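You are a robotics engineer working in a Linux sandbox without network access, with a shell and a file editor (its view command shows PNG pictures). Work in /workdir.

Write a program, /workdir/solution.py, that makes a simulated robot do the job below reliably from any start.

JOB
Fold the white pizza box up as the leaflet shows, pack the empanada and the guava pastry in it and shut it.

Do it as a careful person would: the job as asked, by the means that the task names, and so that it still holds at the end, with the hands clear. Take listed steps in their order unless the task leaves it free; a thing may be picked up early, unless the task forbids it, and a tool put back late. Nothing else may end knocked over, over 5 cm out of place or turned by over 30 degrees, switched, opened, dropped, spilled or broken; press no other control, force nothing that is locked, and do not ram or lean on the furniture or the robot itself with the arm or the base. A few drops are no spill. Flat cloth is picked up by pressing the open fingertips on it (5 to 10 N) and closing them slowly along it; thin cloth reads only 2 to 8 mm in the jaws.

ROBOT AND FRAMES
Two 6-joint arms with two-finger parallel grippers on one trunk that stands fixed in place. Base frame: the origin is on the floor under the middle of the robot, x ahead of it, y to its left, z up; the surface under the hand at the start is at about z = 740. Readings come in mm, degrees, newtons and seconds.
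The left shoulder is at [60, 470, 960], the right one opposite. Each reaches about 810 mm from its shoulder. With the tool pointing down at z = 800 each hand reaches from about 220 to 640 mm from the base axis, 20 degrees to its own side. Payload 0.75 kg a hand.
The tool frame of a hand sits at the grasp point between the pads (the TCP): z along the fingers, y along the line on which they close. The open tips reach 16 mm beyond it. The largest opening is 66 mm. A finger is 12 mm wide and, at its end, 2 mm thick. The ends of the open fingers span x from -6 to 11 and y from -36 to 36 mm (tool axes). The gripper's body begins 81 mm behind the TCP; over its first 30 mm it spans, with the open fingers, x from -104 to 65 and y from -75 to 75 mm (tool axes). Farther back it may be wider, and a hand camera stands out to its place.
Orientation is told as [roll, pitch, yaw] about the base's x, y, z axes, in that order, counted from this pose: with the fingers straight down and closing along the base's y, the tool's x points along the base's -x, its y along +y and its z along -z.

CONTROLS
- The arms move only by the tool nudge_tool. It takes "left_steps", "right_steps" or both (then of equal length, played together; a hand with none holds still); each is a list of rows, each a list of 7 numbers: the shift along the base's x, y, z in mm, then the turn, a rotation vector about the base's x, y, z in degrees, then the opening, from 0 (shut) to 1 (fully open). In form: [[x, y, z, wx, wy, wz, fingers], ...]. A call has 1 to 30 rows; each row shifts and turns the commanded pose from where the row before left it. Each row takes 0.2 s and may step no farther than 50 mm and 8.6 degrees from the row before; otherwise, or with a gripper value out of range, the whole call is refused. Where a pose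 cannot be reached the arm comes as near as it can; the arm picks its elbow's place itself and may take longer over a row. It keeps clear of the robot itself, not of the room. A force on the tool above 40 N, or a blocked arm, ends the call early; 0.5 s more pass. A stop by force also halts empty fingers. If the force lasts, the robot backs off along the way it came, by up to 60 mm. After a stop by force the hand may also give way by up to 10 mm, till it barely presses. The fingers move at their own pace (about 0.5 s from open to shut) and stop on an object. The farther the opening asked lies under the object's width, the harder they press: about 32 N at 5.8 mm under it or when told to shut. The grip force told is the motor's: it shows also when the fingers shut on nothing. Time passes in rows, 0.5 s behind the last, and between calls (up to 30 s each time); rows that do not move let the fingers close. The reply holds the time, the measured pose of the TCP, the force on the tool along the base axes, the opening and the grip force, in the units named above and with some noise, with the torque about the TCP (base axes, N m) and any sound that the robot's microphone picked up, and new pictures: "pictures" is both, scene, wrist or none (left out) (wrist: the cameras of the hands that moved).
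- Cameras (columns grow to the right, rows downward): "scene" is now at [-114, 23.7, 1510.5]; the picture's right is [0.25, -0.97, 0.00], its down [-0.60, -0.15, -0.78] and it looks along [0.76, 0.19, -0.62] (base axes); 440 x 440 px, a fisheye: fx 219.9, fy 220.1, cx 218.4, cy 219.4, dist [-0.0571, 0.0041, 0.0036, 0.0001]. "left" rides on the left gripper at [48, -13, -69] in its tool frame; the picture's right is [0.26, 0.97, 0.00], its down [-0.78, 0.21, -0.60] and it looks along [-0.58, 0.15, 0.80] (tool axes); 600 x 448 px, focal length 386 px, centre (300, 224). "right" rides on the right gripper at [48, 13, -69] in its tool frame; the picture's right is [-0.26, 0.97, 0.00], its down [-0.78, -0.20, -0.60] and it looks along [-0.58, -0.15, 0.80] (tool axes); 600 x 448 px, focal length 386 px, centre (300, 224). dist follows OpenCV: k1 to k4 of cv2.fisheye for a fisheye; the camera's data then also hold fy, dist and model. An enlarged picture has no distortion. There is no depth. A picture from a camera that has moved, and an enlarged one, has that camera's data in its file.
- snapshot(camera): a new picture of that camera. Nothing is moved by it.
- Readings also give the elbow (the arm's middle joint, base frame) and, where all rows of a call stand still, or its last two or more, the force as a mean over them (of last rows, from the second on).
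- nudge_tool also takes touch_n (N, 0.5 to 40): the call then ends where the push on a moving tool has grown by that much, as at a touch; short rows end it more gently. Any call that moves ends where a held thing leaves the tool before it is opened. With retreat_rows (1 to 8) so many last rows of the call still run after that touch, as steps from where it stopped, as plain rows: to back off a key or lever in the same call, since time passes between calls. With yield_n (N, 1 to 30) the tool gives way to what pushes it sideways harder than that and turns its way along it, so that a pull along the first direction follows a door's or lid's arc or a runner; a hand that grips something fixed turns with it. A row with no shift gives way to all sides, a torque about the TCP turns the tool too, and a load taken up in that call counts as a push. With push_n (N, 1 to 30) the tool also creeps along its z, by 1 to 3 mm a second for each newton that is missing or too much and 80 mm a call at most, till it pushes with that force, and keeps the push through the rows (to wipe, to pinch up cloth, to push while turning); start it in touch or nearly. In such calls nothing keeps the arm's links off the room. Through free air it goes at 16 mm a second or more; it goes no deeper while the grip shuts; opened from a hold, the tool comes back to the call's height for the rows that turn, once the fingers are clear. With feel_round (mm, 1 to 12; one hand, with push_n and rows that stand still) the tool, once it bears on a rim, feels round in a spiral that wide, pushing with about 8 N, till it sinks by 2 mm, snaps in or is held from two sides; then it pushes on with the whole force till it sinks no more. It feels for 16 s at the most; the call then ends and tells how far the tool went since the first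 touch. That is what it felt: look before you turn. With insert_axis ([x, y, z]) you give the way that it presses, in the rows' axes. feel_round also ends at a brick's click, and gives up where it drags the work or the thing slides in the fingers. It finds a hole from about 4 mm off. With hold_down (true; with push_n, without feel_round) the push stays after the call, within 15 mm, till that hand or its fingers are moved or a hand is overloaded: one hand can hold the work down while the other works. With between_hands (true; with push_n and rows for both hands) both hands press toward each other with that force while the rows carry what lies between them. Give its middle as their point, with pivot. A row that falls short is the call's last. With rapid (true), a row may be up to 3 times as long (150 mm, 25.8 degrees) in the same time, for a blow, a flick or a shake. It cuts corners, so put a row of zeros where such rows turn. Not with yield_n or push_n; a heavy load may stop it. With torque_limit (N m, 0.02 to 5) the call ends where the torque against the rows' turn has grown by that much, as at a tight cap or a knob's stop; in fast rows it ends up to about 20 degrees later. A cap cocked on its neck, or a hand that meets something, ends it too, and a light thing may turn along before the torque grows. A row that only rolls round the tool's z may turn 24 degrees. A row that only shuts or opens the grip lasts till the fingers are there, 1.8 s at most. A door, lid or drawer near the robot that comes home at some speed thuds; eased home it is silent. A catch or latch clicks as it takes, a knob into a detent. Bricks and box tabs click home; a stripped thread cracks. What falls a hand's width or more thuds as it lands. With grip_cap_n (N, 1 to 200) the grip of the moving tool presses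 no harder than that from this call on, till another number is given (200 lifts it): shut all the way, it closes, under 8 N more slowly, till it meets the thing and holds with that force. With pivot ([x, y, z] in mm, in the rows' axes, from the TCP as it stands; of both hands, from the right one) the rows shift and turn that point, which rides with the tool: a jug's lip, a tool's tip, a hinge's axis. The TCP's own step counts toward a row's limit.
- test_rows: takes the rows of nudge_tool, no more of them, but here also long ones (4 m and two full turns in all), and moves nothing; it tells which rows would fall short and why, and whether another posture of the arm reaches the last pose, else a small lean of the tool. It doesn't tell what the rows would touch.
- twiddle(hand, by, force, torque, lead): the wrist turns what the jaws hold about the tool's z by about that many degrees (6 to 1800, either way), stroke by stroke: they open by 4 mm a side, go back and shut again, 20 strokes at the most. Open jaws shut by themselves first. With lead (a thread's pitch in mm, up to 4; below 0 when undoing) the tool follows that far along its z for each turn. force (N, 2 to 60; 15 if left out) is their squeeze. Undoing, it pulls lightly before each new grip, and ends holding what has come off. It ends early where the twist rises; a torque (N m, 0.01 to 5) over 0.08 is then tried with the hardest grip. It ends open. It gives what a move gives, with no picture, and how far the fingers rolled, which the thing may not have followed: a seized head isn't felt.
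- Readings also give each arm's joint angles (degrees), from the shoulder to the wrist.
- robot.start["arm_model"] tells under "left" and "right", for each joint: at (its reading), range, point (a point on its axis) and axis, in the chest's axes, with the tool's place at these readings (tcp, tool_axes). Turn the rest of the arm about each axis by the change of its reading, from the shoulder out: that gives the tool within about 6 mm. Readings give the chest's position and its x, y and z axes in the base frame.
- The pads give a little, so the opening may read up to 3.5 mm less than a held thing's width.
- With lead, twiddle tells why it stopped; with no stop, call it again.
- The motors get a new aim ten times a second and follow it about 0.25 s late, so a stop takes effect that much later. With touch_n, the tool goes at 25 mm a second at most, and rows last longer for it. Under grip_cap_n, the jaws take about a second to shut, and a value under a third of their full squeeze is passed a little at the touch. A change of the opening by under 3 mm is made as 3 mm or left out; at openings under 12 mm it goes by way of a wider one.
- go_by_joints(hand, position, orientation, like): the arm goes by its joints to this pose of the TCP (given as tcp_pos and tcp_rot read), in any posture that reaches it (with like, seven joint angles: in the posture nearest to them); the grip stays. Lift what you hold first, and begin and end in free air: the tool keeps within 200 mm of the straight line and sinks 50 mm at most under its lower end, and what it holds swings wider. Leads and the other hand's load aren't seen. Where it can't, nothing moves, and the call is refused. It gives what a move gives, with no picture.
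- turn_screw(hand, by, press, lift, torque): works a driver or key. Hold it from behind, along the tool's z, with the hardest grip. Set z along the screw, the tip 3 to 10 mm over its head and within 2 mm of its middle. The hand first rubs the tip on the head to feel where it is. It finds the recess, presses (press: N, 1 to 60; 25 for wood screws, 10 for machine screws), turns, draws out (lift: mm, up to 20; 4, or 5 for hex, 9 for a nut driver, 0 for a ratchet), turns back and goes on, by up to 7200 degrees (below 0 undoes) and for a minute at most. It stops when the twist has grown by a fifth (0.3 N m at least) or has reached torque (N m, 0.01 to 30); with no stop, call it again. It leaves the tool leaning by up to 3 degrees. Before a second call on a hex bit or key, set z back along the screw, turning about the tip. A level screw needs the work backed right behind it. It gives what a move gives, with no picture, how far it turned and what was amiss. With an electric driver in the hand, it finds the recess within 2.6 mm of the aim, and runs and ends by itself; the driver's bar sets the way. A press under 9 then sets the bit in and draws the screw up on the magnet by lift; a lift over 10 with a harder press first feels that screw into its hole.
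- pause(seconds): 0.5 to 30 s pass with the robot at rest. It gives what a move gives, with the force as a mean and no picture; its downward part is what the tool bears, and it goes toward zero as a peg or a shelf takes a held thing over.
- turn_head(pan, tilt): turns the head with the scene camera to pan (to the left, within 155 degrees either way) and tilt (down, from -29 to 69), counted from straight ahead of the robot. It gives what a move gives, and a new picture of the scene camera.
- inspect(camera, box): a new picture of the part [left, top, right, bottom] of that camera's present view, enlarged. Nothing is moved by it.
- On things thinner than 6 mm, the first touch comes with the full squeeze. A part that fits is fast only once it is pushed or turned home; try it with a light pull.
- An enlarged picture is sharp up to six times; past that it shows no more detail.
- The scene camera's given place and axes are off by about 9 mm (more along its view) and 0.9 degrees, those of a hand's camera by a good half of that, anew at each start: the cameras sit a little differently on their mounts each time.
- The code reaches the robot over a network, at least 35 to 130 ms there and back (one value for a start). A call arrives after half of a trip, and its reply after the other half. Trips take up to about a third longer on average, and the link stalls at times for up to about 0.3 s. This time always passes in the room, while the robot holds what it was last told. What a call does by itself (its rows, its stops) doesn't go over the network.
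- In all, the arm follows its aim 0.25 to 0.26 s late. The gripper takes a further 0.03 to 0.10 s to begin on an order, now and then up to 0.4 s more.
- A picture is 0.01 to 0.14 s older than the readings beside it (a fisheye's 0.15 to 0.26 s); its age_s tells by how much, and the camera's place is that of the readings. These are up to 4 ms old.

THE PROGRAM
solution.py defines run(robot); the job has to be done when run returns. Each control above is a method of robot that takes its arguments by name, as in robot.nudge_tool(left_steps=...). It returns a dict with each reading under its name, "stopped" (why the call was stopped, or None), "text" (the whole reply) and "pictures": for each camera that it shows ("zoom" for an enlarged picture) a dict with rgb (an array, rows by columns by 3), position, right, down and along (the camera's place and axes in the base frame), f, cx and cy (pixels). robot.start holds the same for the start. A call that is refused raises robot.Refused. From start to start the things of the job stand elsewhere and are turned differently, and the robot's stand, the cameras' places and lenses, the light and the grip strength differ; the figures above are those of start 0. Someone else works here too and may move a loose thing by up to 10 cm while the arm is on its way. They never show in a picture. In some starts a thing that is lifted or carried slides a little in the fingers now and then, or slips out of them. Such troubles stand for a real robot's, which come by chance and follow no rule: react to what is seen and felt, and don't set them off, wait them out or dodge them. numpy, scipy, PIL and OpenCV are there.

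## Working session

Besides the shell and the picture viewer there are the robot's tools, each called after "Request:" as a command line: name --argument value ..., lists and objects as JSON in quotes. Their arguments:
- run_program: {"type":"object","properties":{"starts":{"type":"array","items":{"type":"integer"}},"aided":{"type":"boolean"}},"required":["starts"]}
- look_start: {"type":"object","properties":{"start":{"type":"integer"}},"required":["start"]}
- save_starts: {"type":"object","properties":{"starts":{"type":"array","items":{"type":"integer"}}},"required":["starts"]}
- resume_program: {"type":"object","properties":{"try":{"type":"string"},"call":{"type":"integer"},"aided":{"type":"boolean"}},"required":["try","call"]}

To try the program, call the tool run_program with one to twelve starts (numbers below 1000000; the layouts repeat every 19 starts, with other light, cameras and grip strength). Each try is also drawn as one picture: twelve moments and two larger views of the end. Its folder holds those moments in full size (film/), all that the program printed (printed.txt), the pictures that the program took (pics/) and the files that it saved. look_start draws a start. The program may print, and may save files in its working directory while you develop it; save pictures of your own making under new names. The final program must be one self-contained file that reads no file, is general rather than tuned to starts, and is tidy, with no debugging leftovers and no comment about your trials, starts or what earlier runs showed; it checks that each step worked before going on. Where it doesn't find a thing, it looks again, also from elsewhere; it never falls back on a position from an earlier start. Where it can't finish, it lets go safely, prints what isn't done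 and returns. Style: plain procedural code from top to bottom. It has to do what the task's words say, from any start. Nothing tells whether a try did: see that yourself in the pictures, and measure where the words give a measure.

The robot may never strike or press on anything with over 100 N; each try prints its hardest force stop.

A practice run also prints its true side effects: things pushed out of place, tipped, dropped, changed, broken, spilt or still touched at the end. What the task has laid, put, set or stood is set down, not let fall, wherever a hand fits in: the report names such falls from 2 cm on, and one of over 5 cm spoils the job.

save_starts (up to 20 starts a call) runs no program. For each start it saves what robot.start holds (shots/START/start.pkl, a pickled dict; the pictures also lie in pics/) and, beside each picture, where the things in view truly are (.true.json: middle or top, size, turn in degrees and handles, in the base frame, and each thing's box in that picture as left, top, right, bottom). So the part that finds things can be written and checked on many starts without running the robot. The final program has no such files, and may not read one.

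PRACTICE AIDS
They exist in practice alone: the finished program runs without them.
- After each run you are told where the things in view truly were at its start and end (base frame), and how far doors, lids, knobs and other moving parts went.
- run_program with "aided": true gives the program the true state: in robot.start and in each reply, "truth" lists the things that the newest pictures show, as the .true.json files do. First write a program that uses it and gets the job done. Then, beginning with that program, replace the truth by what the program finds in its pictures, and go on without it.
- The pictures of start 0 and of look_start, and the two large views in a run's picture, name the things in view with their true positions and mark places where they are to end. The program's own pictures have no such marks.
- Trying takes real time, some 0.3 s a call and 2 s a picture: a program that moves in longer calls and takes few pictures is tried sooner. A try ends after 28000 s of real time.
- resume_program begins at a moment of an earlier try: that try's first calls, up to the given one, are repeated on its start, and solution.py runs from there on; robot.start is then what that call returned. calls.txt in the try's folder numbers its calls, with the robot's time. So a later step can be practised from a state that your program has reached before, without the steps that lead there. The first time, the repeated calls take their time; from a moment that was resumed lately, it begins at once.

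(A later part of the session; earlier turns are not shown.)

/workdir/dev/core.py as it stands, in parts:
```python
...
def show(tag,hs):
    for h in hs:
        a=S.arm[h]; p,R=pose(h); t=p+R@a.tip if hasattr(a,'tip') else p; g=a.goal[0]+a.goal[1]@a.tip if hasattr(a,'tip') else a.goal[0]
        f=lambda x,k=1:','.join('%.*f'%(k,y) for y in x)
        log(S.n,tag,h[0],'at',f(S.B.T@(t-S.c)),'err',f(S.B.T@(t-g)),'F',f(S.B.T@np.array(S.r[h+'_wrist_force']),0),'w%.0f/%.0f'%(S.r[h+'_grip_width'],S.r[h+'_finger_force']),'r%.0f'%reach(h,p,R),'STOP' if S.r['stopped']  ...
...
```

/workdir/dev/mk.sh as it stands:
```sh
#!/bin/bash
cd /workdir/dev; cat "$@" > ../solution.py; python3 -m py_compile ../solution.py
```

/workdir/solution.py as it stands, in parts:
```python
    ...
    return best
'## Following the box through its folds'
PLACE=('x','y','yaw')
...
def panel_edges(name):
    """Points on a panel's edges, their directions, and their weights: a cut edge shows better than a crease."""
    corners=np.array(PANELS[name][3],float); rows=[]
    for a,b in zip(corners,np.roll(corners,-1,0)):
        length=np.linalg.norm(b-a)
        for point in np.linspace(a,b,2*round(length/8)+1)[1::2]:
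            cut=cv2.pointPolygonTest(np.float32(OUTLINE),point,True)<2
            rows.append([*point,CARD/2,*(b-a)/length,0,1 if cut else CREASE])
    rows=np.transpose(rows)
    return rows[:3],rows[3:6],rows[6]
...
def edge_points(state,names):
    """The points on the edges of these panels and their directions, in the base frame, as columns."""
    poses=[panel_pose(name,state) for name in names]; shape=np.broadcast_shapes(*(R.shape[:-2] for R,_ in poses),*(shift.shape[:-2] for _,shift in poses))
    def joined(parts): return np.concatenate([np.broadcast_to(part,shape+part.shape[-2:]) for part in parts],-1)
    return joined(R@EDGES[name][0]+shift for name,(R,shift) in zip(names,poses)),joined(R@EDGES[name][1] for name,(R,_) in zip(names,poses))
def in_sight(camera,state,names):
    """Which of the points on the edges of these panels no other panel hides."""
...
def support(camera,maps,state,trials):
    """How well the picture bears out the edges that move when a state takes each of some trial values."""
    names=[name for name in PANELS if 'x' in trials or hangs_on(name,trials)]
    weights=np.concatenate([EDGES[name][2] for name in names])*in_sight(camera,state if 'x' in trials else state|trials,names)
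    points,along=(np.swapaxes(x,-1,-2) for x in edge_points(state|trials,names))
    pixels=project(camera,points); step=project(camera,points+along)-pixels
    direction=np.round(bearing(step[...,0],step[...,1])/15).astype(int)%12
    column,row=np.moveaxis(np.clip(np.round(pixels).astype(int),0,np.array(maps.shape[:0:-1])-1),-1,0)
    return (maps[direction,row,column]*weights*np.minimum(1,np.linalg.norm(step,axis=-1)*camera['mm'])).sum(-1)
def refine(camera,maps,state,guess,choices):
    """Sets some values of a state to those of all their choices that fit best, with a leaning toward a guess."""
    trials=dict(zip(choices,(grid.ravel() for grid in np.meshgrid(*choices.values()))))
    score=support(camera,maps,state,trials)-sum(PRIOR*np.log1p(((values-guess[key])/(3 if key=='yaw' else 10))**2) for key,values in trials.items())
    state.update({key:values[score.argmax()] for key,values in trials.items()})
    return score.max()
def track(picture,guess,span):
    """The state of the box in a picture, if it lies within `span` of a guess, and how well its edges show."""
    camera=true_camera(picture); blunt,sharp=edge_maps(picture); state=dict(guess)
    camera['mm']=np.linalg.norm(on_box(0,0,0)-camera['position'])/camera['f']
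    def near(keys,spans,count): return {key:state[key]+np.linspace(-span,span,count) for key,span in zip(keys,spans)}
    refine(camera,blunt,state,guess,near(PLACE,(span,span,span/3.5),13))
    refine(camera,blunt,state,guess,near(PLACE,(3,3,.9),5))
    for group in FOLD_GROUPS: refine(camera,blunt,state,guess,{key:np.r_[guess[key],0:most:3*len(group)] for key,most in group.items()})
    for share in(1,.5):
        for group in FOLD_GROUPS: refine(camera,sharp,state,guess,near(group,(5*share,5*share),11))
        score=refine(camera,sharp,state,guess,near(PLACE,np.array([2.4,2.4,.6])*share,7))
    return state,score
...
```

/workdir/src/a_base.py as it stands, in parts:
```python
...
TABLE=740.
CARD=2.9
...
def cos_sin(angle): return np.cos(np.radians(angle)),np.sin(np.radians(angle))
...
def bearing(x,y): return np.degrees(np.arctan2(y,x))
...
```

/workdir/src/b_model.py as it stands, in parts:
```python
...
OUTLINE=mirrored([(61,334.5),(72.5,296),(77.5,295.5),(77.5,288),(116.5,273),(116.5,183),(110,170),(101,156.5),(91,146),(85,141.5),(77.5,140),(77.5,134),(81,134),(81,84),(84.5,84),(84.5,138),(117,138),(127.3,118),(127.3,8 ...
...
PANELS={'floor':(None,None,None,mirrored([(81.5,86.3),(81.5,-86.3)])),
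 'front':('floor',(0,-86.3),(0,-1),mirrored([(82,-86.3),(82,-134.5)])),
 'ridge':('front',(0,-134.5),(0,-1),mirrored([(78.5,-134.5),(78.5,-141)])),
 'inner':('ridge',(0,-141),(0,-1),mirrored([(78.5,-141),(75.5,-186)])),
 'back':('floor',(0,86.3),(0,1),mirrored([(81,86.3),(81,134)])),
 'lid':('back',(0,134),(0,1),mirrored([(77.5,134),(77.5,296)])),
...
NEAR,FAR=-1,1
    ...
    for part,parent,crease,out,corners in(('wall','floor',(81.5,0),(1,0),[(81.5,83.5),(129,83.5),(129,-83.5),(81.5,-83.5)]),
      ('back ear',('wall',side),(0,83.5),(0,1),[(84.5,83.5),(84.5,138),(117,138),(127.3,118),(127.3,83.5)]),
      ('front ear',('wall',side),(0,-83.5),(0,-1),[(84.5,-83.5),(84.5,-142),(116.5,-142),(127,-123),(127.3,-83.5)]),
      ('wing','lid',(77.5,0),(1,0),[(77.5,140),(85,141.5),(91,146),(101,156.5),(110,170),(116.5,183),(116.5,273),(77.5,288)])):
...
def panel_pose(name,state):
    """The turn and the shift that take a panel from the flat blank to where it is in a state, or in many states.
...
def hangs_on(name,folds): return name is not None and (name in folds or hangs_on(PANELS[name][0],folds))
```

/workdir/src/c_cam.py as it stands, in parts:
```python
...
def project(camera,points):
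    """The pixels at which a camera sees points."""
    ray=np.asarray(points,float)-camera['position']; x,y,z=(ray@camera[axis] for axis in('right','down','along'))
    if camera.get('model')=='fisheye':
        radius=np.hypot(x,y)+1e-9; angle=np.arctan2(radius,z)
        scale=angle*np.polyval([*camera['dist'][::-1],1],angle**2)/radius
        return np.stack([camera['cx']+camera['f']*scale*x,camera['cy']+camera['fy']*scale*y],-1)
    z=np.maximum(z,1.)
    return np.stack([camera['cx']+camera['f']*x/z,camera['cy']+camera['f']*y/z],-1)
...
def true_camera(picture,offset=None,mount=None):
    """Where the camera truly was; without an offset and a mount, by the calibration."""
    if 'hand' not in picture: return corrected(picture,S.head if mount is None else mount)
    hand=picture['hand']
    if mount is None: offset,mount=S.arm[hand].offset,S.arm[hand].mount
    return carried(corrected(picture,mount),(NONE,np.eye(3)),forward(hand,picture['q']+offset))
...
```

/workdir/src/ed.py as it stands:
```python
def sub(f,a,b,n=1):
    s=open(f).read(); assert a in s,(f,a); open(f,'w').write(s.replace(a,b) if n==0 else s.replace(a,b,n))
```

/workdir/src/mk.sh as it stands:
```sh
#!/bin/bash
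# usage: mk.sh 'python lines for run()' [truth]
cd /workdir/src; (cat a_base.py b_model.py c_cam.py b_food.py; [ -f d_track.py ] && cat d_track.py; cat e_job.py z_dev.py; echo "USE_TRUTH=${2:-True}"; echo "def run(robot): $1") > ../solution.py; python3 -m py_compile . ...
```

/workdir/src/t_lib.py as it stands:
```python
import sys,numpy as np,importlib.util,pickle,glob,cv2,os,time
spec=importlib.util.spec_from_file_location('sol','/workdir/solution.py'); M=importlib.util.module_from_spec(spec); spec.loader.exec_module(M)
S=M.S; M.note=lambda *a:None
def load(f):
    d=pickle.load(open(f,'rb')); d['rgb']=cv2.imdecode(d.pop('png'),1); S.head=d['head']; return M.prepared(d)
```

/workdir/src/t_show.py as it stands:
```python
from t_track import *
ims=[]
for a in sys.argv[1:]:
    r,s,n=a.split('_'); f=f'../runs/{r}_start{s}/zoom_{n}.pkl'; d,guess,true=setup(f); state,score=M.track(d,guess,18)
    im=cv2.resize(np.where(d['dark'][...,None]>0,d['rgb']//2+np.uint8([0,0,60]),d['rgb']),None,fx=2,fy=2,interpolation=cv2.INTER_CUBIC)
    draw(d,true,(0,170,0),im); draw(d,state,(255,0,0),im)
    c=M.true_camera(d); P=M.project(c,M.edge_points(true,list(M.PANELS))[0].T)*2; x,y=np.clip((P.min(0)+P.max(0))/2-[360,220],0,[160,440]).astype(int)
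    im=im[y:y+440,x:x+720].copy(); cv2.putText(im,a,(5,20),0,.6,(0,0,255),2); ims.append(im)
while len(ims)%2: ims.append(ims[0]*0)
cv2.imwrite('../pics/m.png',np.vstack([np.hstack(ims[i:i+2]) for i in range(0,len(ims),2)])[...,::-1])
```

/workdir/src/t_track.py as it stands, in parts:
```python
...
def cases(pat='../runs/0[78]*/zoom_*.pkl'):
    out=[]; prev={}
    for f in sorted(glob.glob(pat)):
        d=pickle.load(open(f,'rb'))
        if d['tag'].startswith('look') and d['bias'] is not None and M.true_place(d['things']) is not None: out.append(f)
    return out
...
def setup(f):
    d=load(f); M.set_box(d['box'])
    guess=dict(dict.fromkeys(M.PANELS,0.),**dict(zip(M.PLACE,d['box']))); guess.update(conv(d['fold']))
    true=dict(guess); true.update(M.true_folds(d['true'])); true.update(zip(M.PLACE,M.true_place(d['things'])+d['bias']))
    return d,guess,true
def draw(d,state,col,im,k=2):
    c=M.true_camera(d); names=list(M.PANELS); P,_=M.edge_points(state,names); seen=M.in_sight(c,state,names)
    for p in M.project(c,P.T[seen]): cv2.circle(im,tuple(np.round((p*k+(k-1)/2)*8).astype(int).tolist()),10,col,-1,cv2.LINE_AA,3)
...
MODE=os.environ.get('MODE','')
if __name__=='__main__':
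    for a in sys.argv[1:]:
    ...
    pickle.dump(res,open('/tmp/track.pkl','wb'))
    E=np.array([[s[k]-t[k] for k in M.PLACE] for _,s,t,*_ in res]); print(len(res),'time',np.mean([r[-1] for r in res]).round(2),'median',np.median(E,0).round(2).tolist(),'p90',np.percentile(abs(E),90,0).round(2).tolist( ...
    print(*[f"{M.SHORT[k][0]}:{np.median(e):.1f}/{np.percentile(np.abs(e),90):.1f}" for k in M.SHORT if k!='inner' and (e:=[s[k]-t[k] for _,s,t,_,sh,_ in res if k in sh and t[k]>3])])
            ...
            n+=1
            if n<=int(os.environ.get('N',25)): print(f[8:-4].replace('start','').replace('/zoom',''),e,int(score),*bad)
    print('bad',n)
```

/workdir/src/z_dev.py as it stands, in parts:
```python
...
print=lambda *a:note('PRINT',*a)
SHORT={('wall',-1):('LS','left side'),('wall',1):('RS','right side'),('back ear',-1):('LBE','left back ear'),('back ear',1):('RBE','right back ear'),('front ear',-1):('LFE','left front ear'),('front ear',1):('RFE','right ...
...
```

View /workdir/pics/m.png

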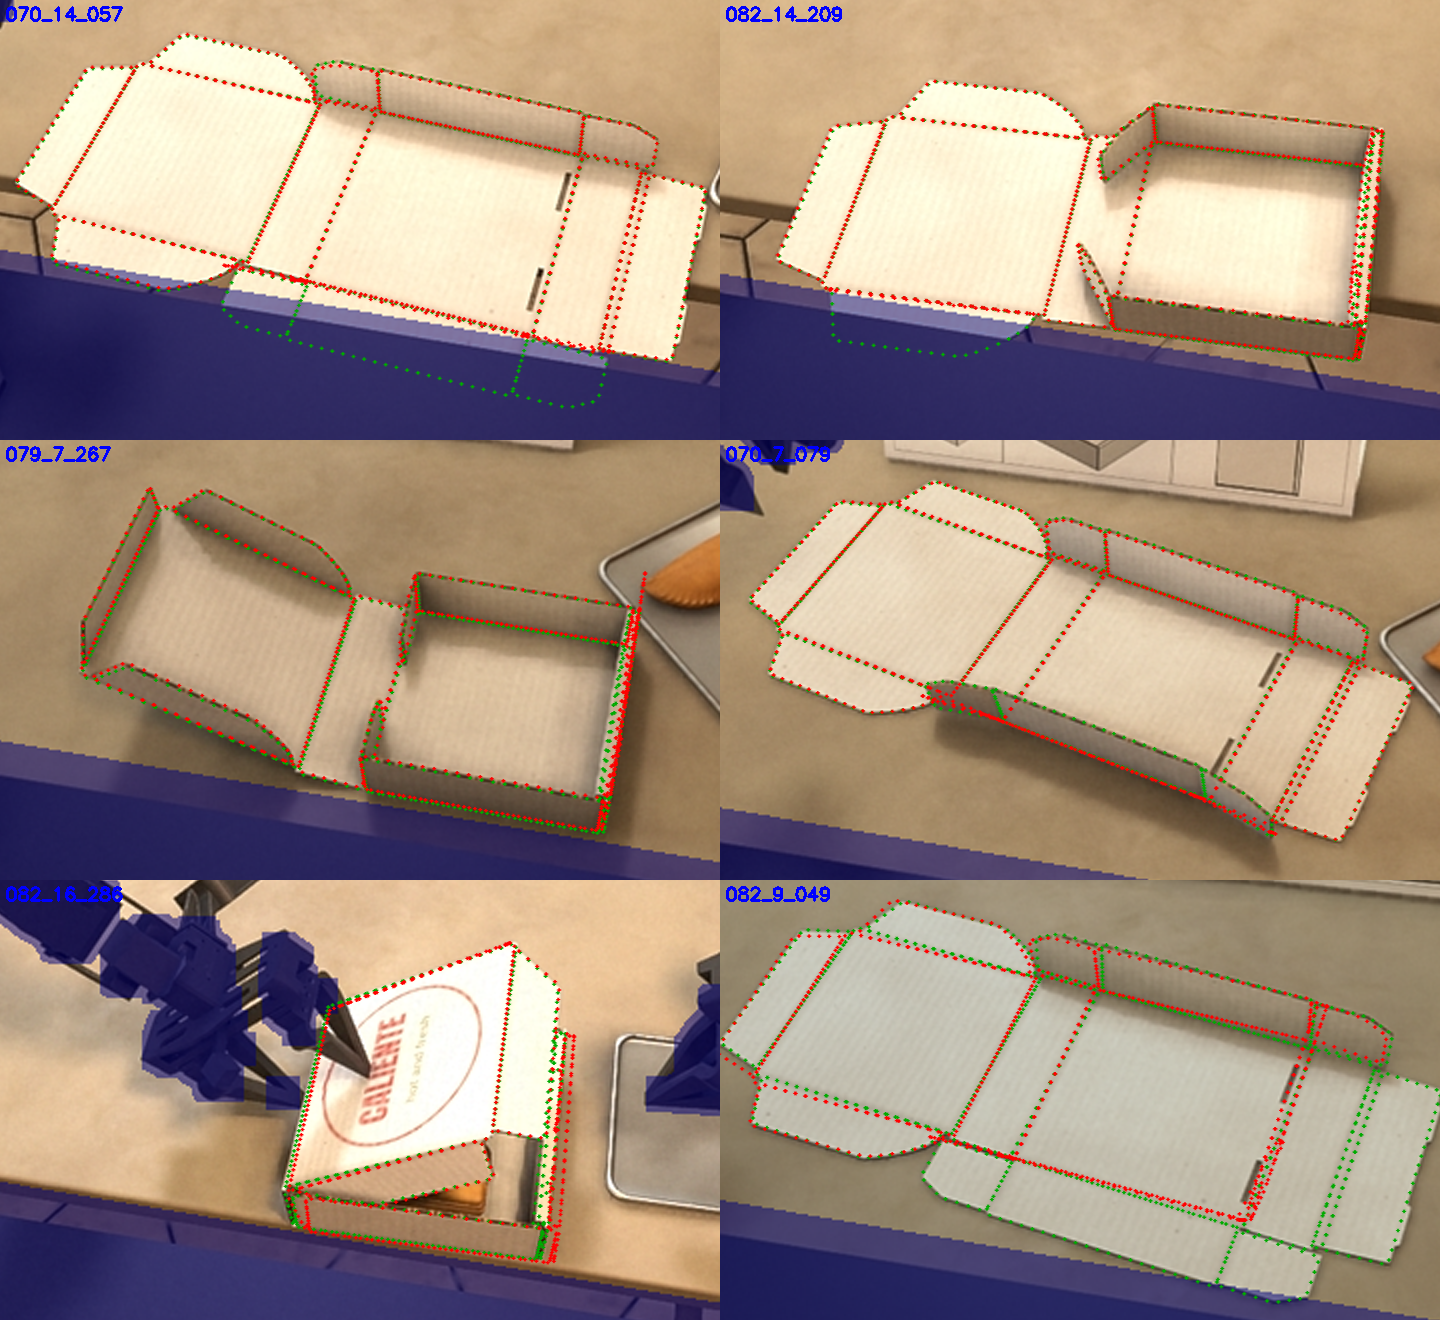

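```bash
cd /workdir/src && cat > d_track.py <<'E'
'## Following the box through its folds'
PLACE=('x','y','yaw')
'# The folds that are looked for together; the first five groups are locked once the front wall is rolled in.'
FOLD_GROUPS=[['front','ridge']]+[[(part,side)] for part in('wall','front ear','back ear') for side in(NEAR,FAR)]+[['back','lid'],[('wing',NEAR)],[('wing',FAR)],['flap']]
def panel_edges(name):
    """Points on a panel's edges, their directions, and their weights: a cut edge shows better than a crease."""
    corners=np.array(PANELS[name][3],float); rows=[]
    for a,b in zip(corners,np.roll(corners,-1,0)):
        length=np.linalg.norm(b-a)
        for point in np.linspace(a,b,2*round(length/8)+1)[1::2]:
            cut=cv2.pointPolygonTest(np.float32(OUTLINE),point,True)<2
            rows.append([*point,CARD/2,*(b-a)/length,0,1 if cut else CREASE])
    rows=np.transpose(rows)
    return rows[:3],rows[3:6],rows[6]
CREASE=.25; C0=.045; R0=.3; R1=.45; R2=.5; PRIOR=.7; ON=.3; ONK=3; POW=3; SN=1.1; ST=3
EDGES={name:panel_edges(name) for name in PANELS}
def edge_maps(picture):
    """For twelve directions: how well each pixel speaks for an edge that runs that way, from blunt to sharp."""
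    shade=np.log(picture['rgb'][...,2].astype(np.float32)+20); rows,columns=np.mgrid[-8:9,-8:9]; energy=[]
    for c,s in np.transpose(cos_sin(np.arange(0,180,15))):
        across=(rows*c-columns*s)/SN; bell=np.exp(-across**2/2-((rows*s+columns*c)/ST)**2/2)
        filters=across*bell,(across**2-np.average(across**2,weights=bell))*bell
        energy.append(np.hypot(*(cv2.filter2D(shade,-1,f*2/abs(f).sum()) for f in filters)))
    energy=np.array(energy); peak=cv2.dilate(energy.max(0),np.ones((3,3)))
    sharp=energy**2/(energy**2+C0**2)*(energy/(peak+1e-6))**POW
    clear=np.pad(cv2.dilate(picture['dark'],np.ones((3,3)))[4:-4,4:-4]==0,4)
    def blunted(size): return np.array([cv2.GaussianBlur(cv2.dilate(layer,np.ones((size,size))),(0,0),size/3.5) for layer in sharp])
    return (blunted(7)-R2)*clear,(blunted(3)-R1)*clear,(sharp-R0)*clear
def joined(parts):
    """Joins the columns that belong to several panels, of which some come in many states."""
    states=np.broadcast_shapes(*(part.shape[:-2] for part in parts))
    return np.concatenate([np.broadcast_to(part,states+part.shape[-2:]) for part in parts],-1)
def edge_points(state,names):
    """The points on the edges of these panels and their directions, in the base frame, as columns."""
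    poses={name:panel_pose(name,state) for name in names}
    return joined([R@EDGES[name][0]+shift for name,(R,shift) in poses.items()]),joined([R@EDGES[name][1] for name,(R,_) in poses.items()])
def edge_weights(camera,state,names):
    """What each of those points counts: nothing if a panel hides it, and little if its own is seen edge-on."""
    points,_=edge_points(state,names); seen=points[...,2:,:]>TABLE-3; weights={}
    for name,(*_,corners) in PANELS.items():
        R,shift=panel_pose(name,state); back=np.swapaxes(R,-1,-2)
        start,eye=(back@(p-shift)-np.c_[[0,0,CARD/2]] for p in(points,camera['position'][:,None]))
        height,above=start[...,2:,:],eye[...,2:,:]; hit=start+(eye-start)*height/(height-above)
        normals=(np.roll(corners,-1,0)-corners)@[[0,1],[-1,0]]
        sides=normals@hit[...,:2,:]>(normals*corners).sum(1)[:,None]
        seen=seen&((height*np.sign(above)>-2)|(np.ptp(1*sides,axis=-2,keepdims=True)>0))
        weights[name]=EDGES[name][2]*np.minimum(1,ON+ONK*abs(above)/900)
    return (joined([weights[name] for name in names])*seen)[...,0,:]
def support(camera,maps,state,trials):
    """How well the picture bears out the edges that move when a state takes each of some trial values."""
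    names=[name for name in PANELS if 'x' in trials or hangs_on(name,trials)]
    weights=edge_weights(camera,state if 'x' in trials else state|trials,names)
    points,along=(np.swapaxes(x,-1,-2) for x in edge_points(state|trials,names))
    pixels=project(camera,points); step=project(camera,points+along)-pixels
    direction=np.round(bearing(step[...,0],step[...,1])/15).astype(int)%12
    column,row=np.moveaxis(np.clip(np.round(pixels).astype(int),0,np.array(maps.shape[:0:-1])-1),-1,0)
    votes=maps[direction,row,column]; weights=weights*(votes!=0)*np.minimum(1,np.linalg.norm(step,axis=-1)*1000/camera['f'])
    return (votes*weights).sum(-1),weights.sum(-1)
def refine(camera,maps,state,guess,choices):
    """Sets some values of a state to those of all their choices that fit best, with a leaning toward a guess."""
    trials=dict(zip(choices,(grid.ravel() for grid in np.meshgrid(*choices.values()))))
    score,count=support(camera,maps,state,trials)
    best=np.argmax(score-sum(PRIOR*np.log1p(((values-guess[key])/(3 if key=='yaw' else 10))**2) for key,values in trials.items()))
    state.update({key:values[best] for key,values in trials.items()})
    return score[best]/max(count[best],60)
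def track(picture,guess,open_folds,span):
    """The state of the box in a picture, if it lies within `span` of a guess, and how well its edges show."""
    camera=true_camera(picture); coarse,blunt,sharp=edge_maps(picture); state=dict(guess)
    groups=FOLD_GROUPS[5*(guess['front']>80 and 'front' not in open_folds):]
    def near(keys,step,count): return {key:state[key]+np.arange(-count,count+1)*step/(3.5 if key=='yaw' else 1) for key in keys}
    refine(camera,coarse,state,guess,near(PLACE,6,span//6))
    refine(camera,blunt,state,guess,near(PLACE,2,3))
    for group in groups:
        wide={key:np.r_[guess[key],0:105:3*len(group)] for key in group if key in open_folds}
        refine(camera,blunt,state,guess,near(group,2.5,4)|wide)
    for step in(.8,.4):
        for group in groups: refine(camera,sharp,state,guess,near(group,step*1.25,5))
        score=refine(camera,sharp,state,guess,near(PLACE,step,3))
    return state,score
E
cat > /tmp/x.py <<'E'
from ed import sub
sub('t_track.py',"seen=M.in_sight(c,state,names)","seen=M.edge_weights(c,state,names)>0")
sub('t_track.py',"state,score=M.track(d,guess,18)","state,score=M.track(d,guess,guess if MODE=='all' else d['expected'],36)")
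sub('t_track.py',"[:6].round())","[:6].round(2).tolist())")
sub('t_track.py',"int(score),","'%.2f'%score,")
sub('t_show.py',"state,score=M.track(d,guess,18)","state,score=M.track(d,guess,guess if MODE=='all' else d['expected'],36)")
E
PYTHONPATH=.:$PYTHONPATH python3 /tmp/x.py; ./mk.sh "dev_run(robot,None,17)" True; export OMP_NUM_THREADS=1;  python3 t_track.py;  MODE=all EVERY=2 python3 t_track.py
```

```text
284 time 0.47 median [0.4, 0.22, 0.0] p90 [1.8, 1.89, 0.59] max [4.23, 12.35, 1.77] min score [0.15, 0.17, 0.17, 0.18, 0.2, 0.21]
LS:0.2/2.5 RS:1.4/3.1 LBE:2.2/5.0 RBE:0.0/5.4 LFE:0.0/2.2 RFE:0.0/2.0 BW:0.0/5.6 FW:0.0/1.5 WT:0.0/2.5 LID:-0.5/5.8 FLAP:-0.5/3.4 LW:2.0/3.3 RW:0.0/2.5
070_14_101 [ 1.   0.6 -0.1] 0.30 RBE=8(-1)
070_4_126 [ 0.6  0.2 -0.1] 0.29 RBE=45(55)
070_4_127 [ 0.   0.  -0.6] 0.27 RBE=45(55)
070_7_140 [ 1.  -0.2  0.1] 0.30 RFE=90(80)
070_7_157 [-3.   1.1 -0.9] 0.26 WT=23(31)
070_7_179 [1.8 2.4 0.1] 0.34 RFE=90(82)
070_9_092 [0.2 0.2 0.5] 0.29 RBE=10(-1)
070_9_162 [3.6 1.4 0.9] 0.27 LFE=102(83) RFE=90(81)
076_7_195 [ 1.8 -0.8  1.4] 0.26
077_7_195 [ 1.4 -1.6  1.5] 0.25
078_7_195 [ 1.2 -1.2  1.4] 0.24 FLAP=-10(1)
078_7_212 [ 0.6 -2.6  1.2] 0.27 BW=10(1) LID=-2(6)
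078_7_221 [1.8 4.6 1.5] 0.23 RBE=101(92) BW=46(37) LID=14(24) FLAP=10(0)
078_7_231 [1.4 1.2 0.7] 0.33 FLAP=4(-5)
078_7_242 [2.  5.8 1.8] 0.18 RBE=101(91) BW=42(33)
079_7_229 [ 1.8  3.8 -0.7] 0.24
081_7_322 [-2.2 -7.  -1.5] 0.15
081_7_338 [ 1.8 -0.2  0.2] 0.29 FLAP=64(87)
082_1_035 [ 1.9 -1.4  0.4] 0.28 LBE=10(0)
082_14_123 [-1.5  1.8  0. ] 0.29 LID=-10(-0)
082_14_251 [ 1.2 -2.   1.5] 0.21
082_14_353 [  0.5 -12.4   1. ] 0.17 BW=72(87) LID=72(57)
082_14_363 [0.1 0.6 0.9] 0.29 RBE=81(89)
082_16_149 [-1.4  2.6 -0.5] 0.30 LFE=86(77)
082_16_286 [-0.2 -6.7  0.4] 0.17
bad 31
142 time 0.55 median [0.26, 0.26, 0.03] p90 [1.77, 1.75, 0.55] max [3.76, 12.35, 1.91] min score [0.19, 0.2, 0.21, 0.21, 0.23, 0.23]
LS:0.9/2.3 RS:1.6/3.3 LBE:2.0/4.7 RBE:0.0/4.8 LFE:-0.5/5.8 RFE:0.0/5.5 BW:0.6/9.0 FW:1.5/5.6 WT:3.5/7.0 LID:-0.6/6.5 FLAP:-0.4/5.1 LW:2.4/14.6 RW:0.0/3.4
070_4_071 [-0.2 -1.1  0.2] 0.28 LBE=2(-13)
070_4_126 [ 1.   0.2 -0.2] 0.27 RBE=47(55)
070_7_157 [-3.8  1.1 -1.1] 0.23 WT=92(31)
070_9_098 [1.5 0.  0.5] 0.30 RBE=8(-1)
070_9_117 [1.  0.7 0.6] 0.24 LW=10(0)
077_7_195 [1.4 0.8 1.9] 0.21 BW=10(0) FLAP=75(1)
078_7_195 [1.2 0.  1.9] 0.20 BW=10(0) FLAP=77(1)
078_7_221 [1.  4.6 1.2] 0.23 RBE=101(92) BW=46(37) LID=14(24) FLAP=9(0)
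078_7_242 [2.  5.8 1.5] 0.23 RBE=102(91) BW=48(33) LID=-1(15) FLAP=10(-6)
081_7_327 [-0.2  2.2  0.3] 0.21 LW=73(88)
082_1_035 [ 1.9 -1.4  0.4] 0.28 LBE=10(0)
082_14_144 [-0.4  1.  -0.3] 0.32 RBE=26(55)
082_14_245 [ 0.9  1.1 -0.1] 0.33 LFE=100(90)
082_14_353 [  0.1 -12.4   0.8] 0.19 BW=73(87) LID=71(57)
082_14_363 [-0.3  1.   0.3] 0.37 RBE=81(89) LFE=98(90) LW=103(88) RW=46(88)
082_16_190 [2.8 2.3 0.6] 0.23 LFE=80(90)
082_16_202 [1.2 1.8 0.3] 0.25 LFE=81(90)
082_16_218 [1.  0.  0.4] 0.30 LFE=98(90)
082_16_280 [-0.2  0.3 -0. ] 0.32 RFE=100(90)
082_16_289 [1.7 2.7 1.5] 0.27 FLAP=87(109) LW=103(88)
082_4_094 [-0.5  0.1 -0.5] 0.29 RBE=11(-0)
082_4_278 [0.  0.2 0. ] 0.32 WT=103(90)
bad 22
```

```bash
cd /workdir/src && python3 t_show.py 082_14_353 081_7_322 078_7_242 078_7_221 076_7_195 070_4_126
```

```text
(no output)
```

View /workdir/pics/m.png

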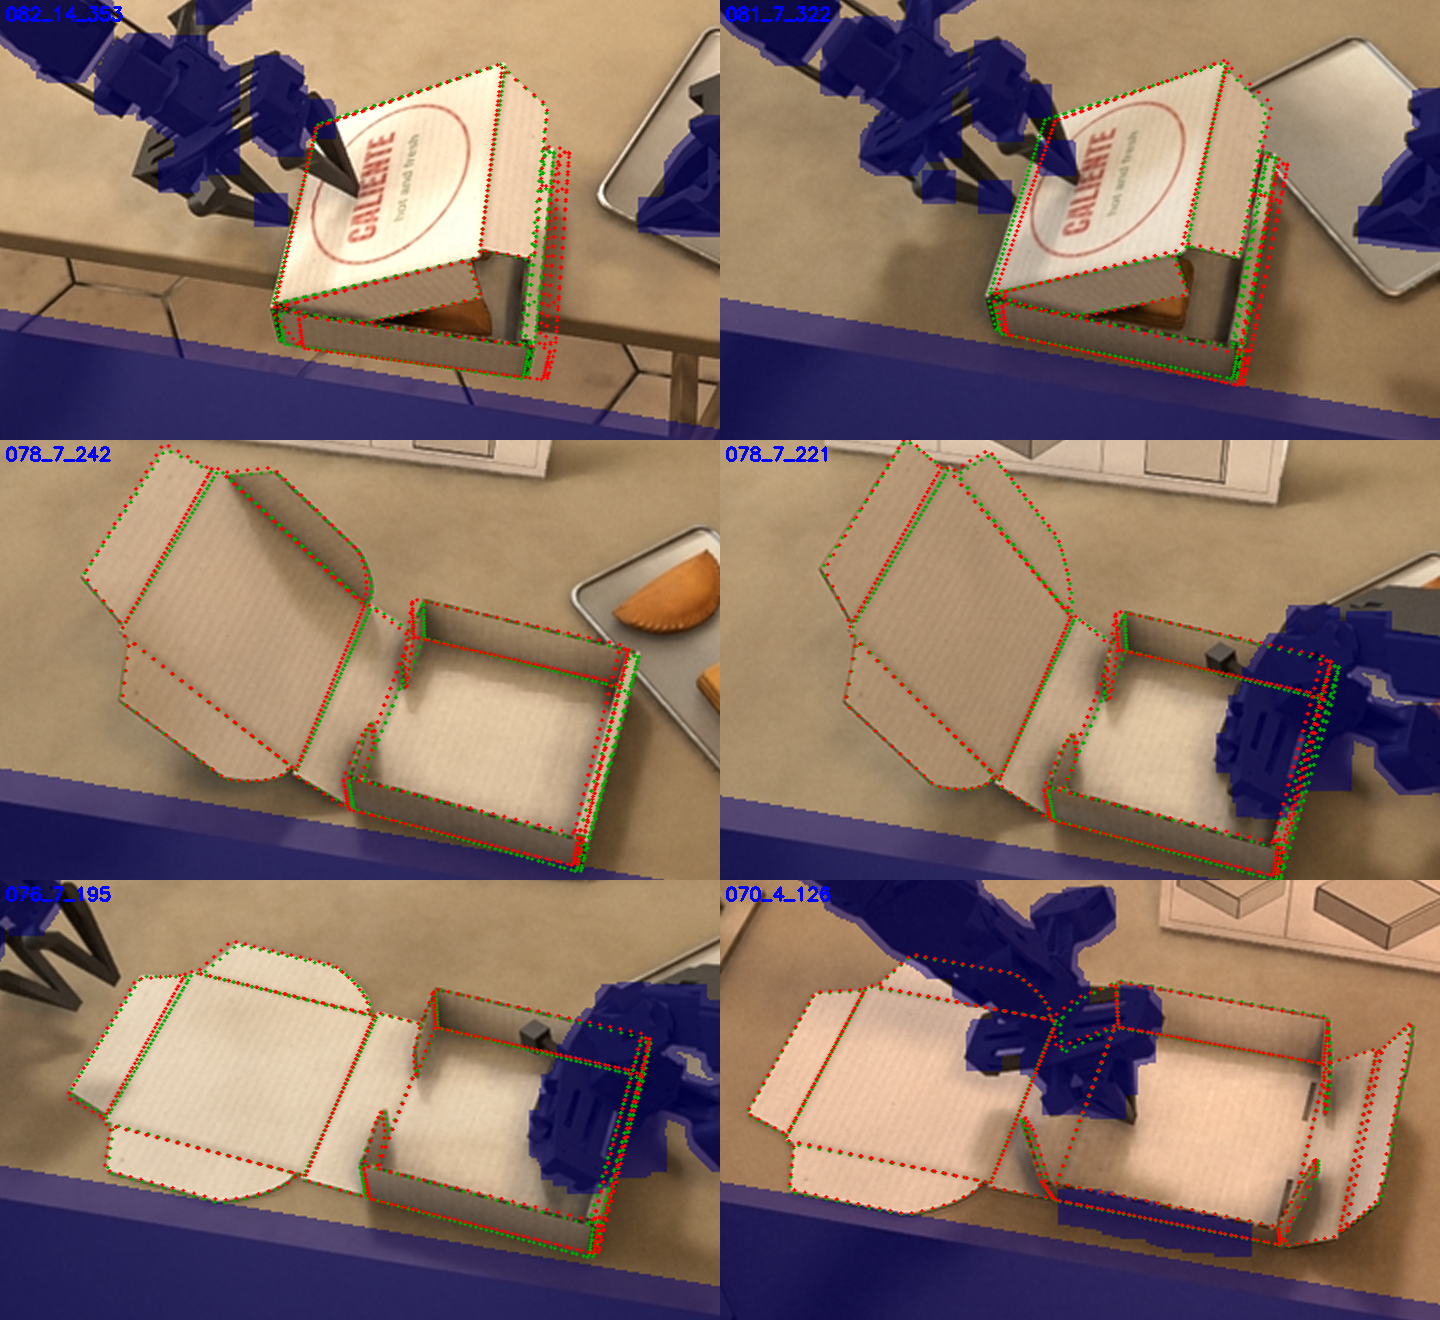

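```bash
cd /workdir/src && python3 - <<'E'
s=open('d_track.py').read()
s=s[:s.index('def support(')]+'''def edge_pixels(camera,state,names):
    """Where a camera sees those points, and the way that their edges run there."""
    points,along=(np.swapaxes(x,-1,-2) for x in edge_points(state,names)); pixels=project(camera,points)
    return pixels,project(camera,points+along)-pixels
def votes_at(maps,pixels,ways):
    """What the edge maps say at some pixels for edges that run these ways."""
    column,row=np.moveaxis(np.clip(np.round(pixels).astype(int),0,np.array(maps.shape[:0:-1])-1),-1,0)
    return maps[np.round(bearing(ways[...,0],ways[...,1])/15).astype(int)%12,row,column]
def support(camera,maps,state,trials,guess):
    """How well the edges that move with some trial values show at each, less a little for straying from a guess."""
    names=[name for name in PANELS if 'x' in trials or hangs_on(name,trials)]
    pixels,ways=edge_pixels(camera,state|trials,names); votes=votes_at(maps,pixels,ways)
    weights=edge_weights(camera,state if 'x' in trials else state|trials,names)*(votes!=0)*np.minimum(1,np.linalg.norm(ways,axis=-1)*1000/camera['f'])
    stray=sum(np.log1p(((values-guess[key])/(3 if key=='yaw' else 10))**2) for key,values in trials.items())
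    return (votes*weights).sum(-1)-PRIOR*stray,weights.sum(-1)
def search(camera,maps,state,guess,choices):
    """Sets some values of a state to those of all their choices that fit best."""
    trials=dict(zip(choices,(grid.ravel() for grid in np.meshgrid(*choices.values()))))
    best=support(camera,maps,state,trials,guess)[0].argmax()
    state.update({key:values[best] for key,values in trials.items()})
def polish(camera,maps,state,guess,spreads):
    """Moves all values of a state at once so that each edge comes to lie on the nearest one in the picture."""
    nudges=.1*np.eye(len(spreads)+1); steps=np.arange(-6,6.1,.5); stiffness=np.array(list(spreads.values()))**-2.
    for width in WIDTHS:
        pixels,ways=edge_pixels(camera,state|{key:state[key]+nudge for key,nudge in zip(spreads,nudges)},PANELS)
        across=ways[-1]@[[0,1],[-1,0]]/np.linalg.norm(ways[-1],axis=1)[:,None]
        slopes=((pixels[:-1]-pixels[-1])*across).sum(-1)/.1
        pulls=np.maximum(0,votes_at(maps,pixels[-1,:,None]+across[:,None]*steps[:,None],ways[-1,:,None]))*np.exp(-.5*(steps/width)**2)
        misses=pulls**3@steps/((pulls**3).sum(1)+1e-9); weighted=slopes*edge_weights(camera,state,PANELS)*pulls.max(1)
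        change=np.linalg.solve(weighted@slopes.T+np.diag(stiffness),weighted@misses+stiffness*[guess[key]-state[key] for key in spreads])
        state.update({key:state[key]+step for key,step in zip(spreads,change)})
WIDTHS=(3,3,2,2,1.5,1.5,1); SF=3; SO=12
def track(picture,guess,open_folds,span):
    """The state of the box in a picture, if it lies within `span` of a guess, and how well its edges show."""
    camera=true_camera(picture); coarse,blunt,sharp=edge_maps(picture); fits=[]
    loose=[key for group in FOLD_GROUPS[5*(guess['front']>80):] for key in group]
    spreads=dict.fromkeys(loose,SF)|dict.fromkeys(open_folds,SO)|dict.fromkeys(PLACE,50)
    def near(state,step,count): return {key:state[key]+np.arange(-count,count+1)*step/(3.5 if key=='yaw' else 1) for key in PLACE}
    for moved in(False,True):
        state=dict(guess)
        if moved:
            search(camera,coarse,state,guess,near(state,6,span//6)); search(camera,blunt,state,guess,near(state,2,3))
        for group in FOLD_GROUPS:
            choices={key:np.r_[guess[key],0:105:3*len(group)] for key in group if key in open_folds}
            if choices: search(camera,blunt,state,guess,choices)
        polish(camera,sharp,state,guess,spreads)
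        fits.append((*support(camera,sharp,state,{key:state[key] for key in spreads},guess),state))
    score,count,state=max(fits,key=lambda fit:fit[0])
    return state,score/max(count,60)
'''
open('d_track.py','w').write(s)
E
./mk.sh "dev_run(robot,None,17)" True; export OMP_NUM_THREADS=1; sed -i "s/guess if MODE=='all' else d\['expected'\]/{k:0 for g in M.FOLD_GROUPS for k in g} if MODE=='all' else {k:0 for k in d['expected'] if k!='inner'}/" t_track.py t_show.py; python3 t_track.py;  MODE=all EVERY=2 python3 t_track.py
```

```text
284 time 0.45 median [0.06, 0.03, 0.07] p90 [1.64, 1.56, 0.42] max [2.54, 6.93, 0.83] min score [0.06, 0.19, 0.2, 0.2, 0.21, 0.22]
LS:0.7/2.4 RS:0.9/2.6 LBE:1.5/3.1 RBE:-0.1/1.4 LFE:0.0/1.4 RFE:0.3/1.9 BW:0.1/1.8 FW:0.0/1.8 WT:0.0/2.2 LID:0.0/1.8 FLAP:0.0/3.7 LW:1.8/3.2 RW:0.1/1.0
070_7_157 [ 0.4  1.9 -0.3] 0.23 LS=66(86)
070_7_179 [1.8 1.4 0.1] 0.33 LFE=93(84) RFE=90(82)
070_9_162 [2.2 1.5 0.2] 0.25 LFE=101(83) RFE=90(81)
074_7_173 [1.9 1.5 0.4] 0.33 FW=99(90)
081_7_327 [0.8 6.9 0.4] 0.24 BW=95(87) LID=78(87)
081_7_338 [ 2.3  2.2 -0. ] 0.26 FLAP=66(87)
082_14_172 [-0.9  1.8 -0.3] 0.22 LS=65(85)
082_14_344 [ 1.6  0.3 -0.3] 0.06 BW=9(21) LID=17(25)
082_16_289 [-0.   1.8  0.7] 0.26 FLAP=89(109)
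082_9_163 [0.9 1.9 0.2] 0.23 LS=67(84)
bad 10
142 time 0.62 median [-0.31, -0.26, 0.04] p90 [1.81, 1.75, 0.46] max [4.77, 2.72, 0.79] min score [0.21, 0.22, 0.22, 0.22, 0.23, 0.23]
LS:1.6/2.9 RS:0.8/3.3 LBE:1.7/4.6 RBE:-0.3/2.0 LFE:0.1/5.4 RFE:0.0/3.9 BW:0.6/2.3 FW:1.6/4.7 WT:1.9/6.4 LID:-1.3/2.5 FLAP:0.3/3.2 LW:2.1/5.0 RW:0.2/1.6
070_14_045 [-0.4 -1.2 -0.1] 0.33 LFE=10(0)
070_7_036 [-2.  -1.4 -0.1] 0.30 LBE=8(0)
070_7_157 [ 0.5  2.1 -0.3] 0.25 WT=93(31)
070_9_042 [-0.6 -1.5  0.2] 0.22 LBE=9(0)
070_9_140 [-0.1  1.1  0.1] 0.25 LW=-8(0)
079_7_195 [ 1.9 -0.2  0.2] 0.33 LW=9(0)
081_7_327 [2.1 2.7 0.8] 0.21 FW=99(90) LW=70(88)
082_1_035 [ 0.3 -1.3  0.4] 0.26 LBE=11(0)
082_14_101 [-0.9  0.3  0.2] 0.25 RBE=13(-1)
082_14_299 [-0.2 -0.4 -0.1] 0.33 FW=104(90)
082_14_363 [ 0.2  1.  -0.1] 0.36 RBE=80(89) LFE=98(90) LW=77(88)
082_16_190 [-4.8 -2.1 -0.2] 0.22
082_16_218 [-0.   0.   0.2] 0.30 LFE=98(90)
082_16_280 [-0.4  0.  -0.1] 0.31 RFE=100(90)
082_16_289 [0.2 2.2 0.7] 0.23 LBE=81(89) RFE=100(90) FLAP=88(109)
082_4_044 [-1.2 -1.4 -0.1] 0.24 LBE=9(0)
082_4_094 [-1.7 -0.4 -0.5] 0.29 RBE=10(-0)
082_4_220 [0.7 0.  0. ] 0.27 LFE=76(90)
082_4_278 [ 0.3  0.3 -0.2] 0.31 WT=103(90)
bad 19
```

```bash
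cd /workdir/src && python3 t_show.py 070_7_157 082_14_172 082_9_163 082_14_344 081_7_327 081_7_338
```

```text
(no output)
```

View /workdir/pics/m.png

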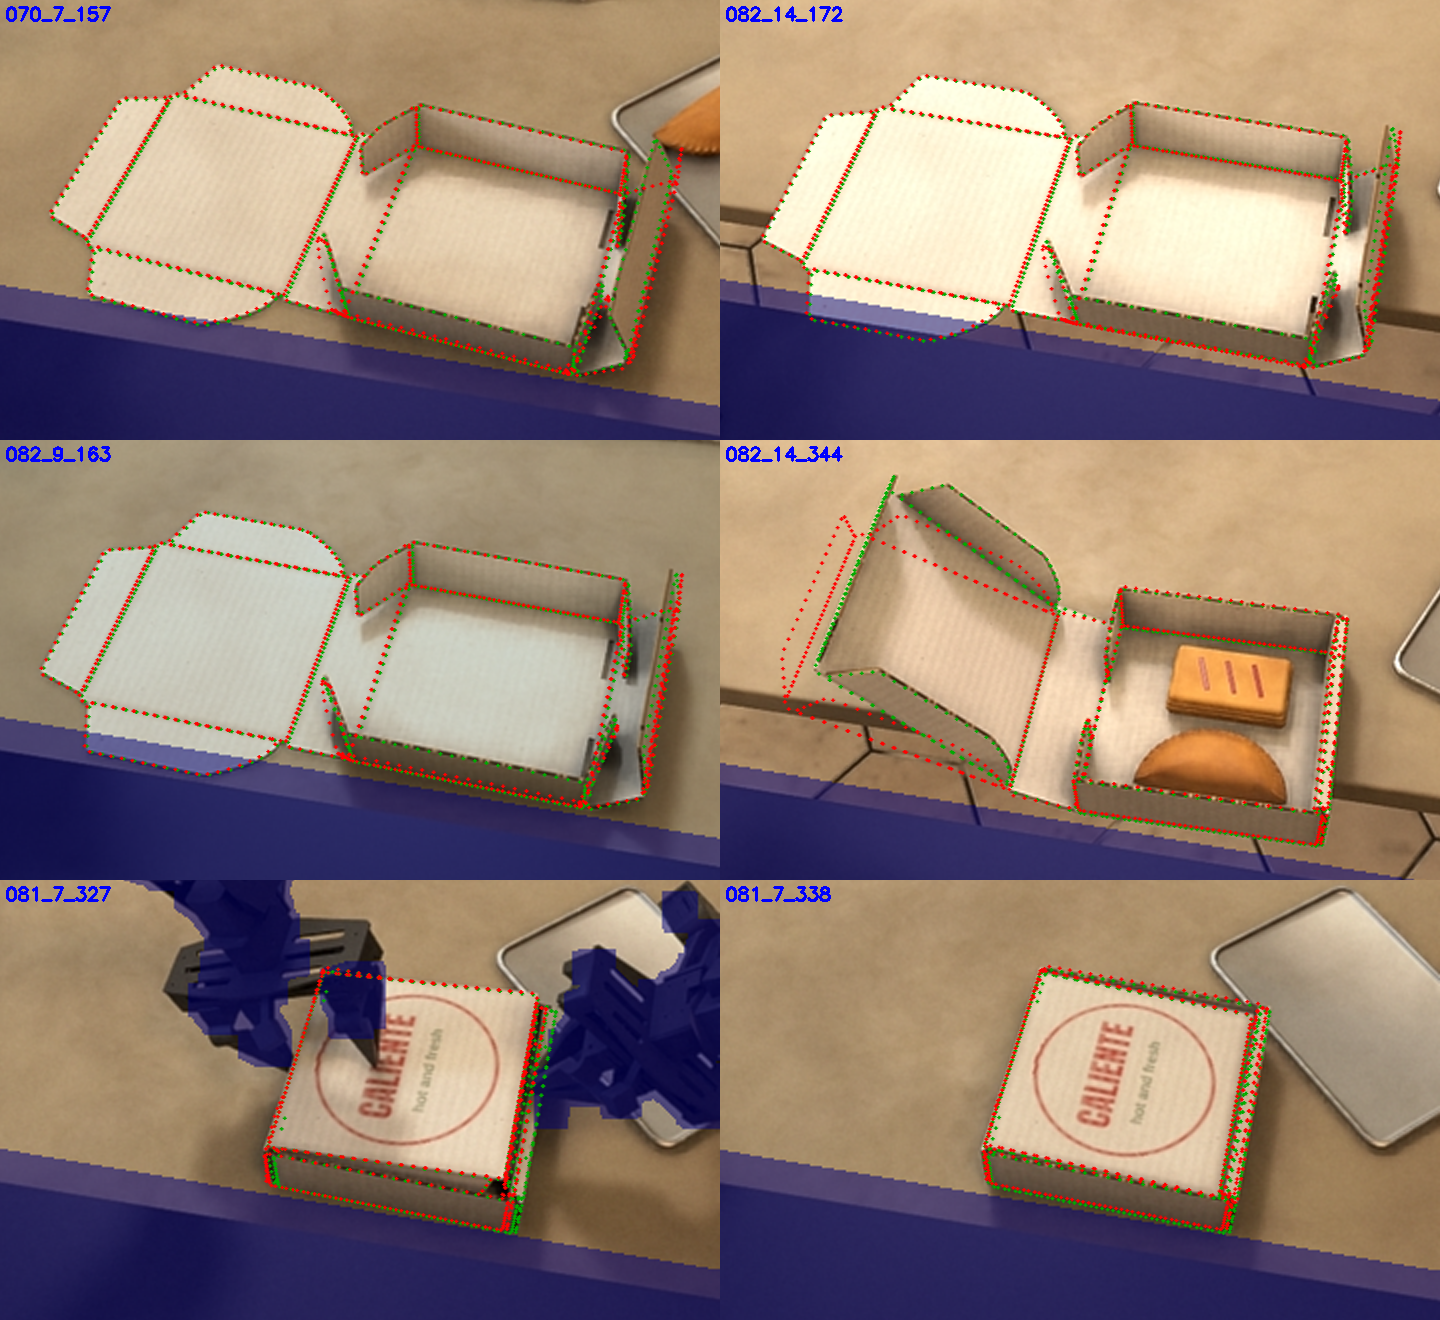

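```bash
cd /workdir/src && cat > t_margin.py <<'E'
from t_track import *
def prep(f):
    d,guess,true=setup(f); c=M.true_camera(d); maps=M.edge_maps(d); st=dict(true)
    M.polish(c,maps[2],st,true,{k:2 for g in M.FOLD_GROUPS for k in g}|dict.fromkeys(M.PLACE,50))
    return f,st
def margins(a):
    (f,st),params=a; vars(M).update(params); M.EDGES={name:M.panel_edges(name) for name in M.PANELS}
    d=load(f); c=M.true_camera(d); maps=M.edge_maps(d); out=[]; M.PRIOR=0
    for g in M.FOLD_GROUPS:
        if st[g[0]]<5 or st['front']>80 and g in M.FOLD_GROUPS[1:5] or st['back']>70 and g[0]!='back': continue
        tr=dict(zip(g,(x.ravel() for x in np.meshgrid(*[np.arange(0,105,3*len(g))]*len(g)))))
        s,n=M.support(c,maps[1],st,tr,st); far=np.max([abs(tr[k]-st[k]) for k in g],0)>14
        out.append((M.SHORT[g[0]][0],s[~far].max()-s[far].max(),f))
    return out
if __name__=='__main__':
    with mp.Pool(2) as p:
        if not os.path.exists('/tmp/prep.pkl'): pickle.dump(p.map(prep,cases()[::3]),open('/tmp/prep.pkl','wb'))
        P=pickle.load(open('/tmp/prep.pkl','rb')); base={k:getattr(M,k) for k in'CREASE C0 R1 ON ONK POW SN ST'.split()}
        for a in sys.argv[1:]:
            res=sum(p.map(margins,[(x,base|eval(f'dict({a})')) for x in P]),[]); m=np.array([r[1] for r in res]); names=np.array([r[0] for r in res])
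            print(a.ljust(32),'neg %d/%d'%((m<0).sum(),len(m)),'loss %.3f'%np.mean(1/(1+np.exp(m))),*[f'{k}:{np.percentile(m[names==k],10):.1f}' for k in dict.fromkeys(names)])
E
OMP_NUM_THREADS=1 python3 t_margin.py "" POW=1.5 POW=2,ST=4 C0=.03 C0=.07 R1=.3 ON=.1 ON=.1,ONK=2 SN=1.4 SN=.9 CREASE=.1
```

```text
                                 neg 25/348 loss 0.104 RS:4.9 LS:7.3 LFE:0.4 RFE:1.0 LBE:1.9 RBE:-1.1 FW:-0.5 BW:16.1 RW:7.5 LW:5.0 FLAP:5.0
POW=1.5                          neg 34/348 loss 0.119 RS:4.2 LS:7.4 LFE:1.0 RFE:0.8 LBE:1.4 RBE:-0.7 FW:-0.8 BW:15.1 RW:5.6 LW:5.2 FLAP:3.9
POW=2,ST=4                       neg 31/348 loss 0.113 RS:4.4 LS:8.1 LFE:0.7 RFE:1.0 LBE:1.6 RBE:-0.9 FW:-0.8 BW:17.3 RW:6.4 LW:5.2 FLAP:4.5
C0=.03                           neg 30/348 loss 0.112 RS:5.2 LS:6.9 LFE:0.5 RFE:0.9 LBE:1.8 RBE:-1.1 FW:-1.0 BW:17.5 RW:7.4 LW:4.8 FLAP:4.6
C0=.07                           neg 25/348 loss 0.101 RS:4.4 LS:7.7 LFE:0.4 RFE:1.1 LBE:1.8 RBE:-1.1 FW:-0.5 BW:13.8 RW:7.4 LW:5.2 FLAP:5.7
R1=.3                            neg 33/348 loss 0.125 RS:4.8 LS:7.9 LFE:0.9 RFE:1.0 LBE:1.0 RBE:-1.1 FW:-1.7 BW:18.6 RW:7.3 LW:5.5 FLAP:5.1
ON=.1                            neg 29/348 loss 0.131 RS:4.9 LS:6.8 LFE:0.5 RFE:0.5 LBE:1.2 RBE:-1.1 FW:-0.7 BW:16.1 RW:7.5 LW:5.8 FLAP:5.3
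ON=.1,ONK=2                      neg 32/348 loss 0.158 RS:4.9 LS:4.2 LFE:0.3 RFE:0.4 LBE:0.9 RBE:-1.1 FW:-0.9 BW:14.8 RW:7.5 LW:6.7 FLAP:3.7
SN=1.4                           neg 31/348 loss 0.113 RS:4.3 LS:6.6 LFE:0.2 RFE:0.8 LBE:1.9 RBE:-0.8 FW:-0.7 BW:14.3 RW:5.9 LW:5.4 FLAP:4.2
SN=.9                            neg 26/348 loss 0.101 RS:5.3 LS:6.7 LFE:0.5 RFE:1.3 LBE:1.9 RBE:-1.2 FW:-0.3 BW:14.1 RW:8.5 LW:4.9 FLAP:5.6
CREASE=.1                        neg 24/348 loss 0.103 RS:4.3 LS:6.8 LFE:0.4 RFE:1.0 LBE:1.9 RBE:-1.1 FW:-0.3 BW:11.4 RW:7.5 LW:4.8 FLAP:4.8
```

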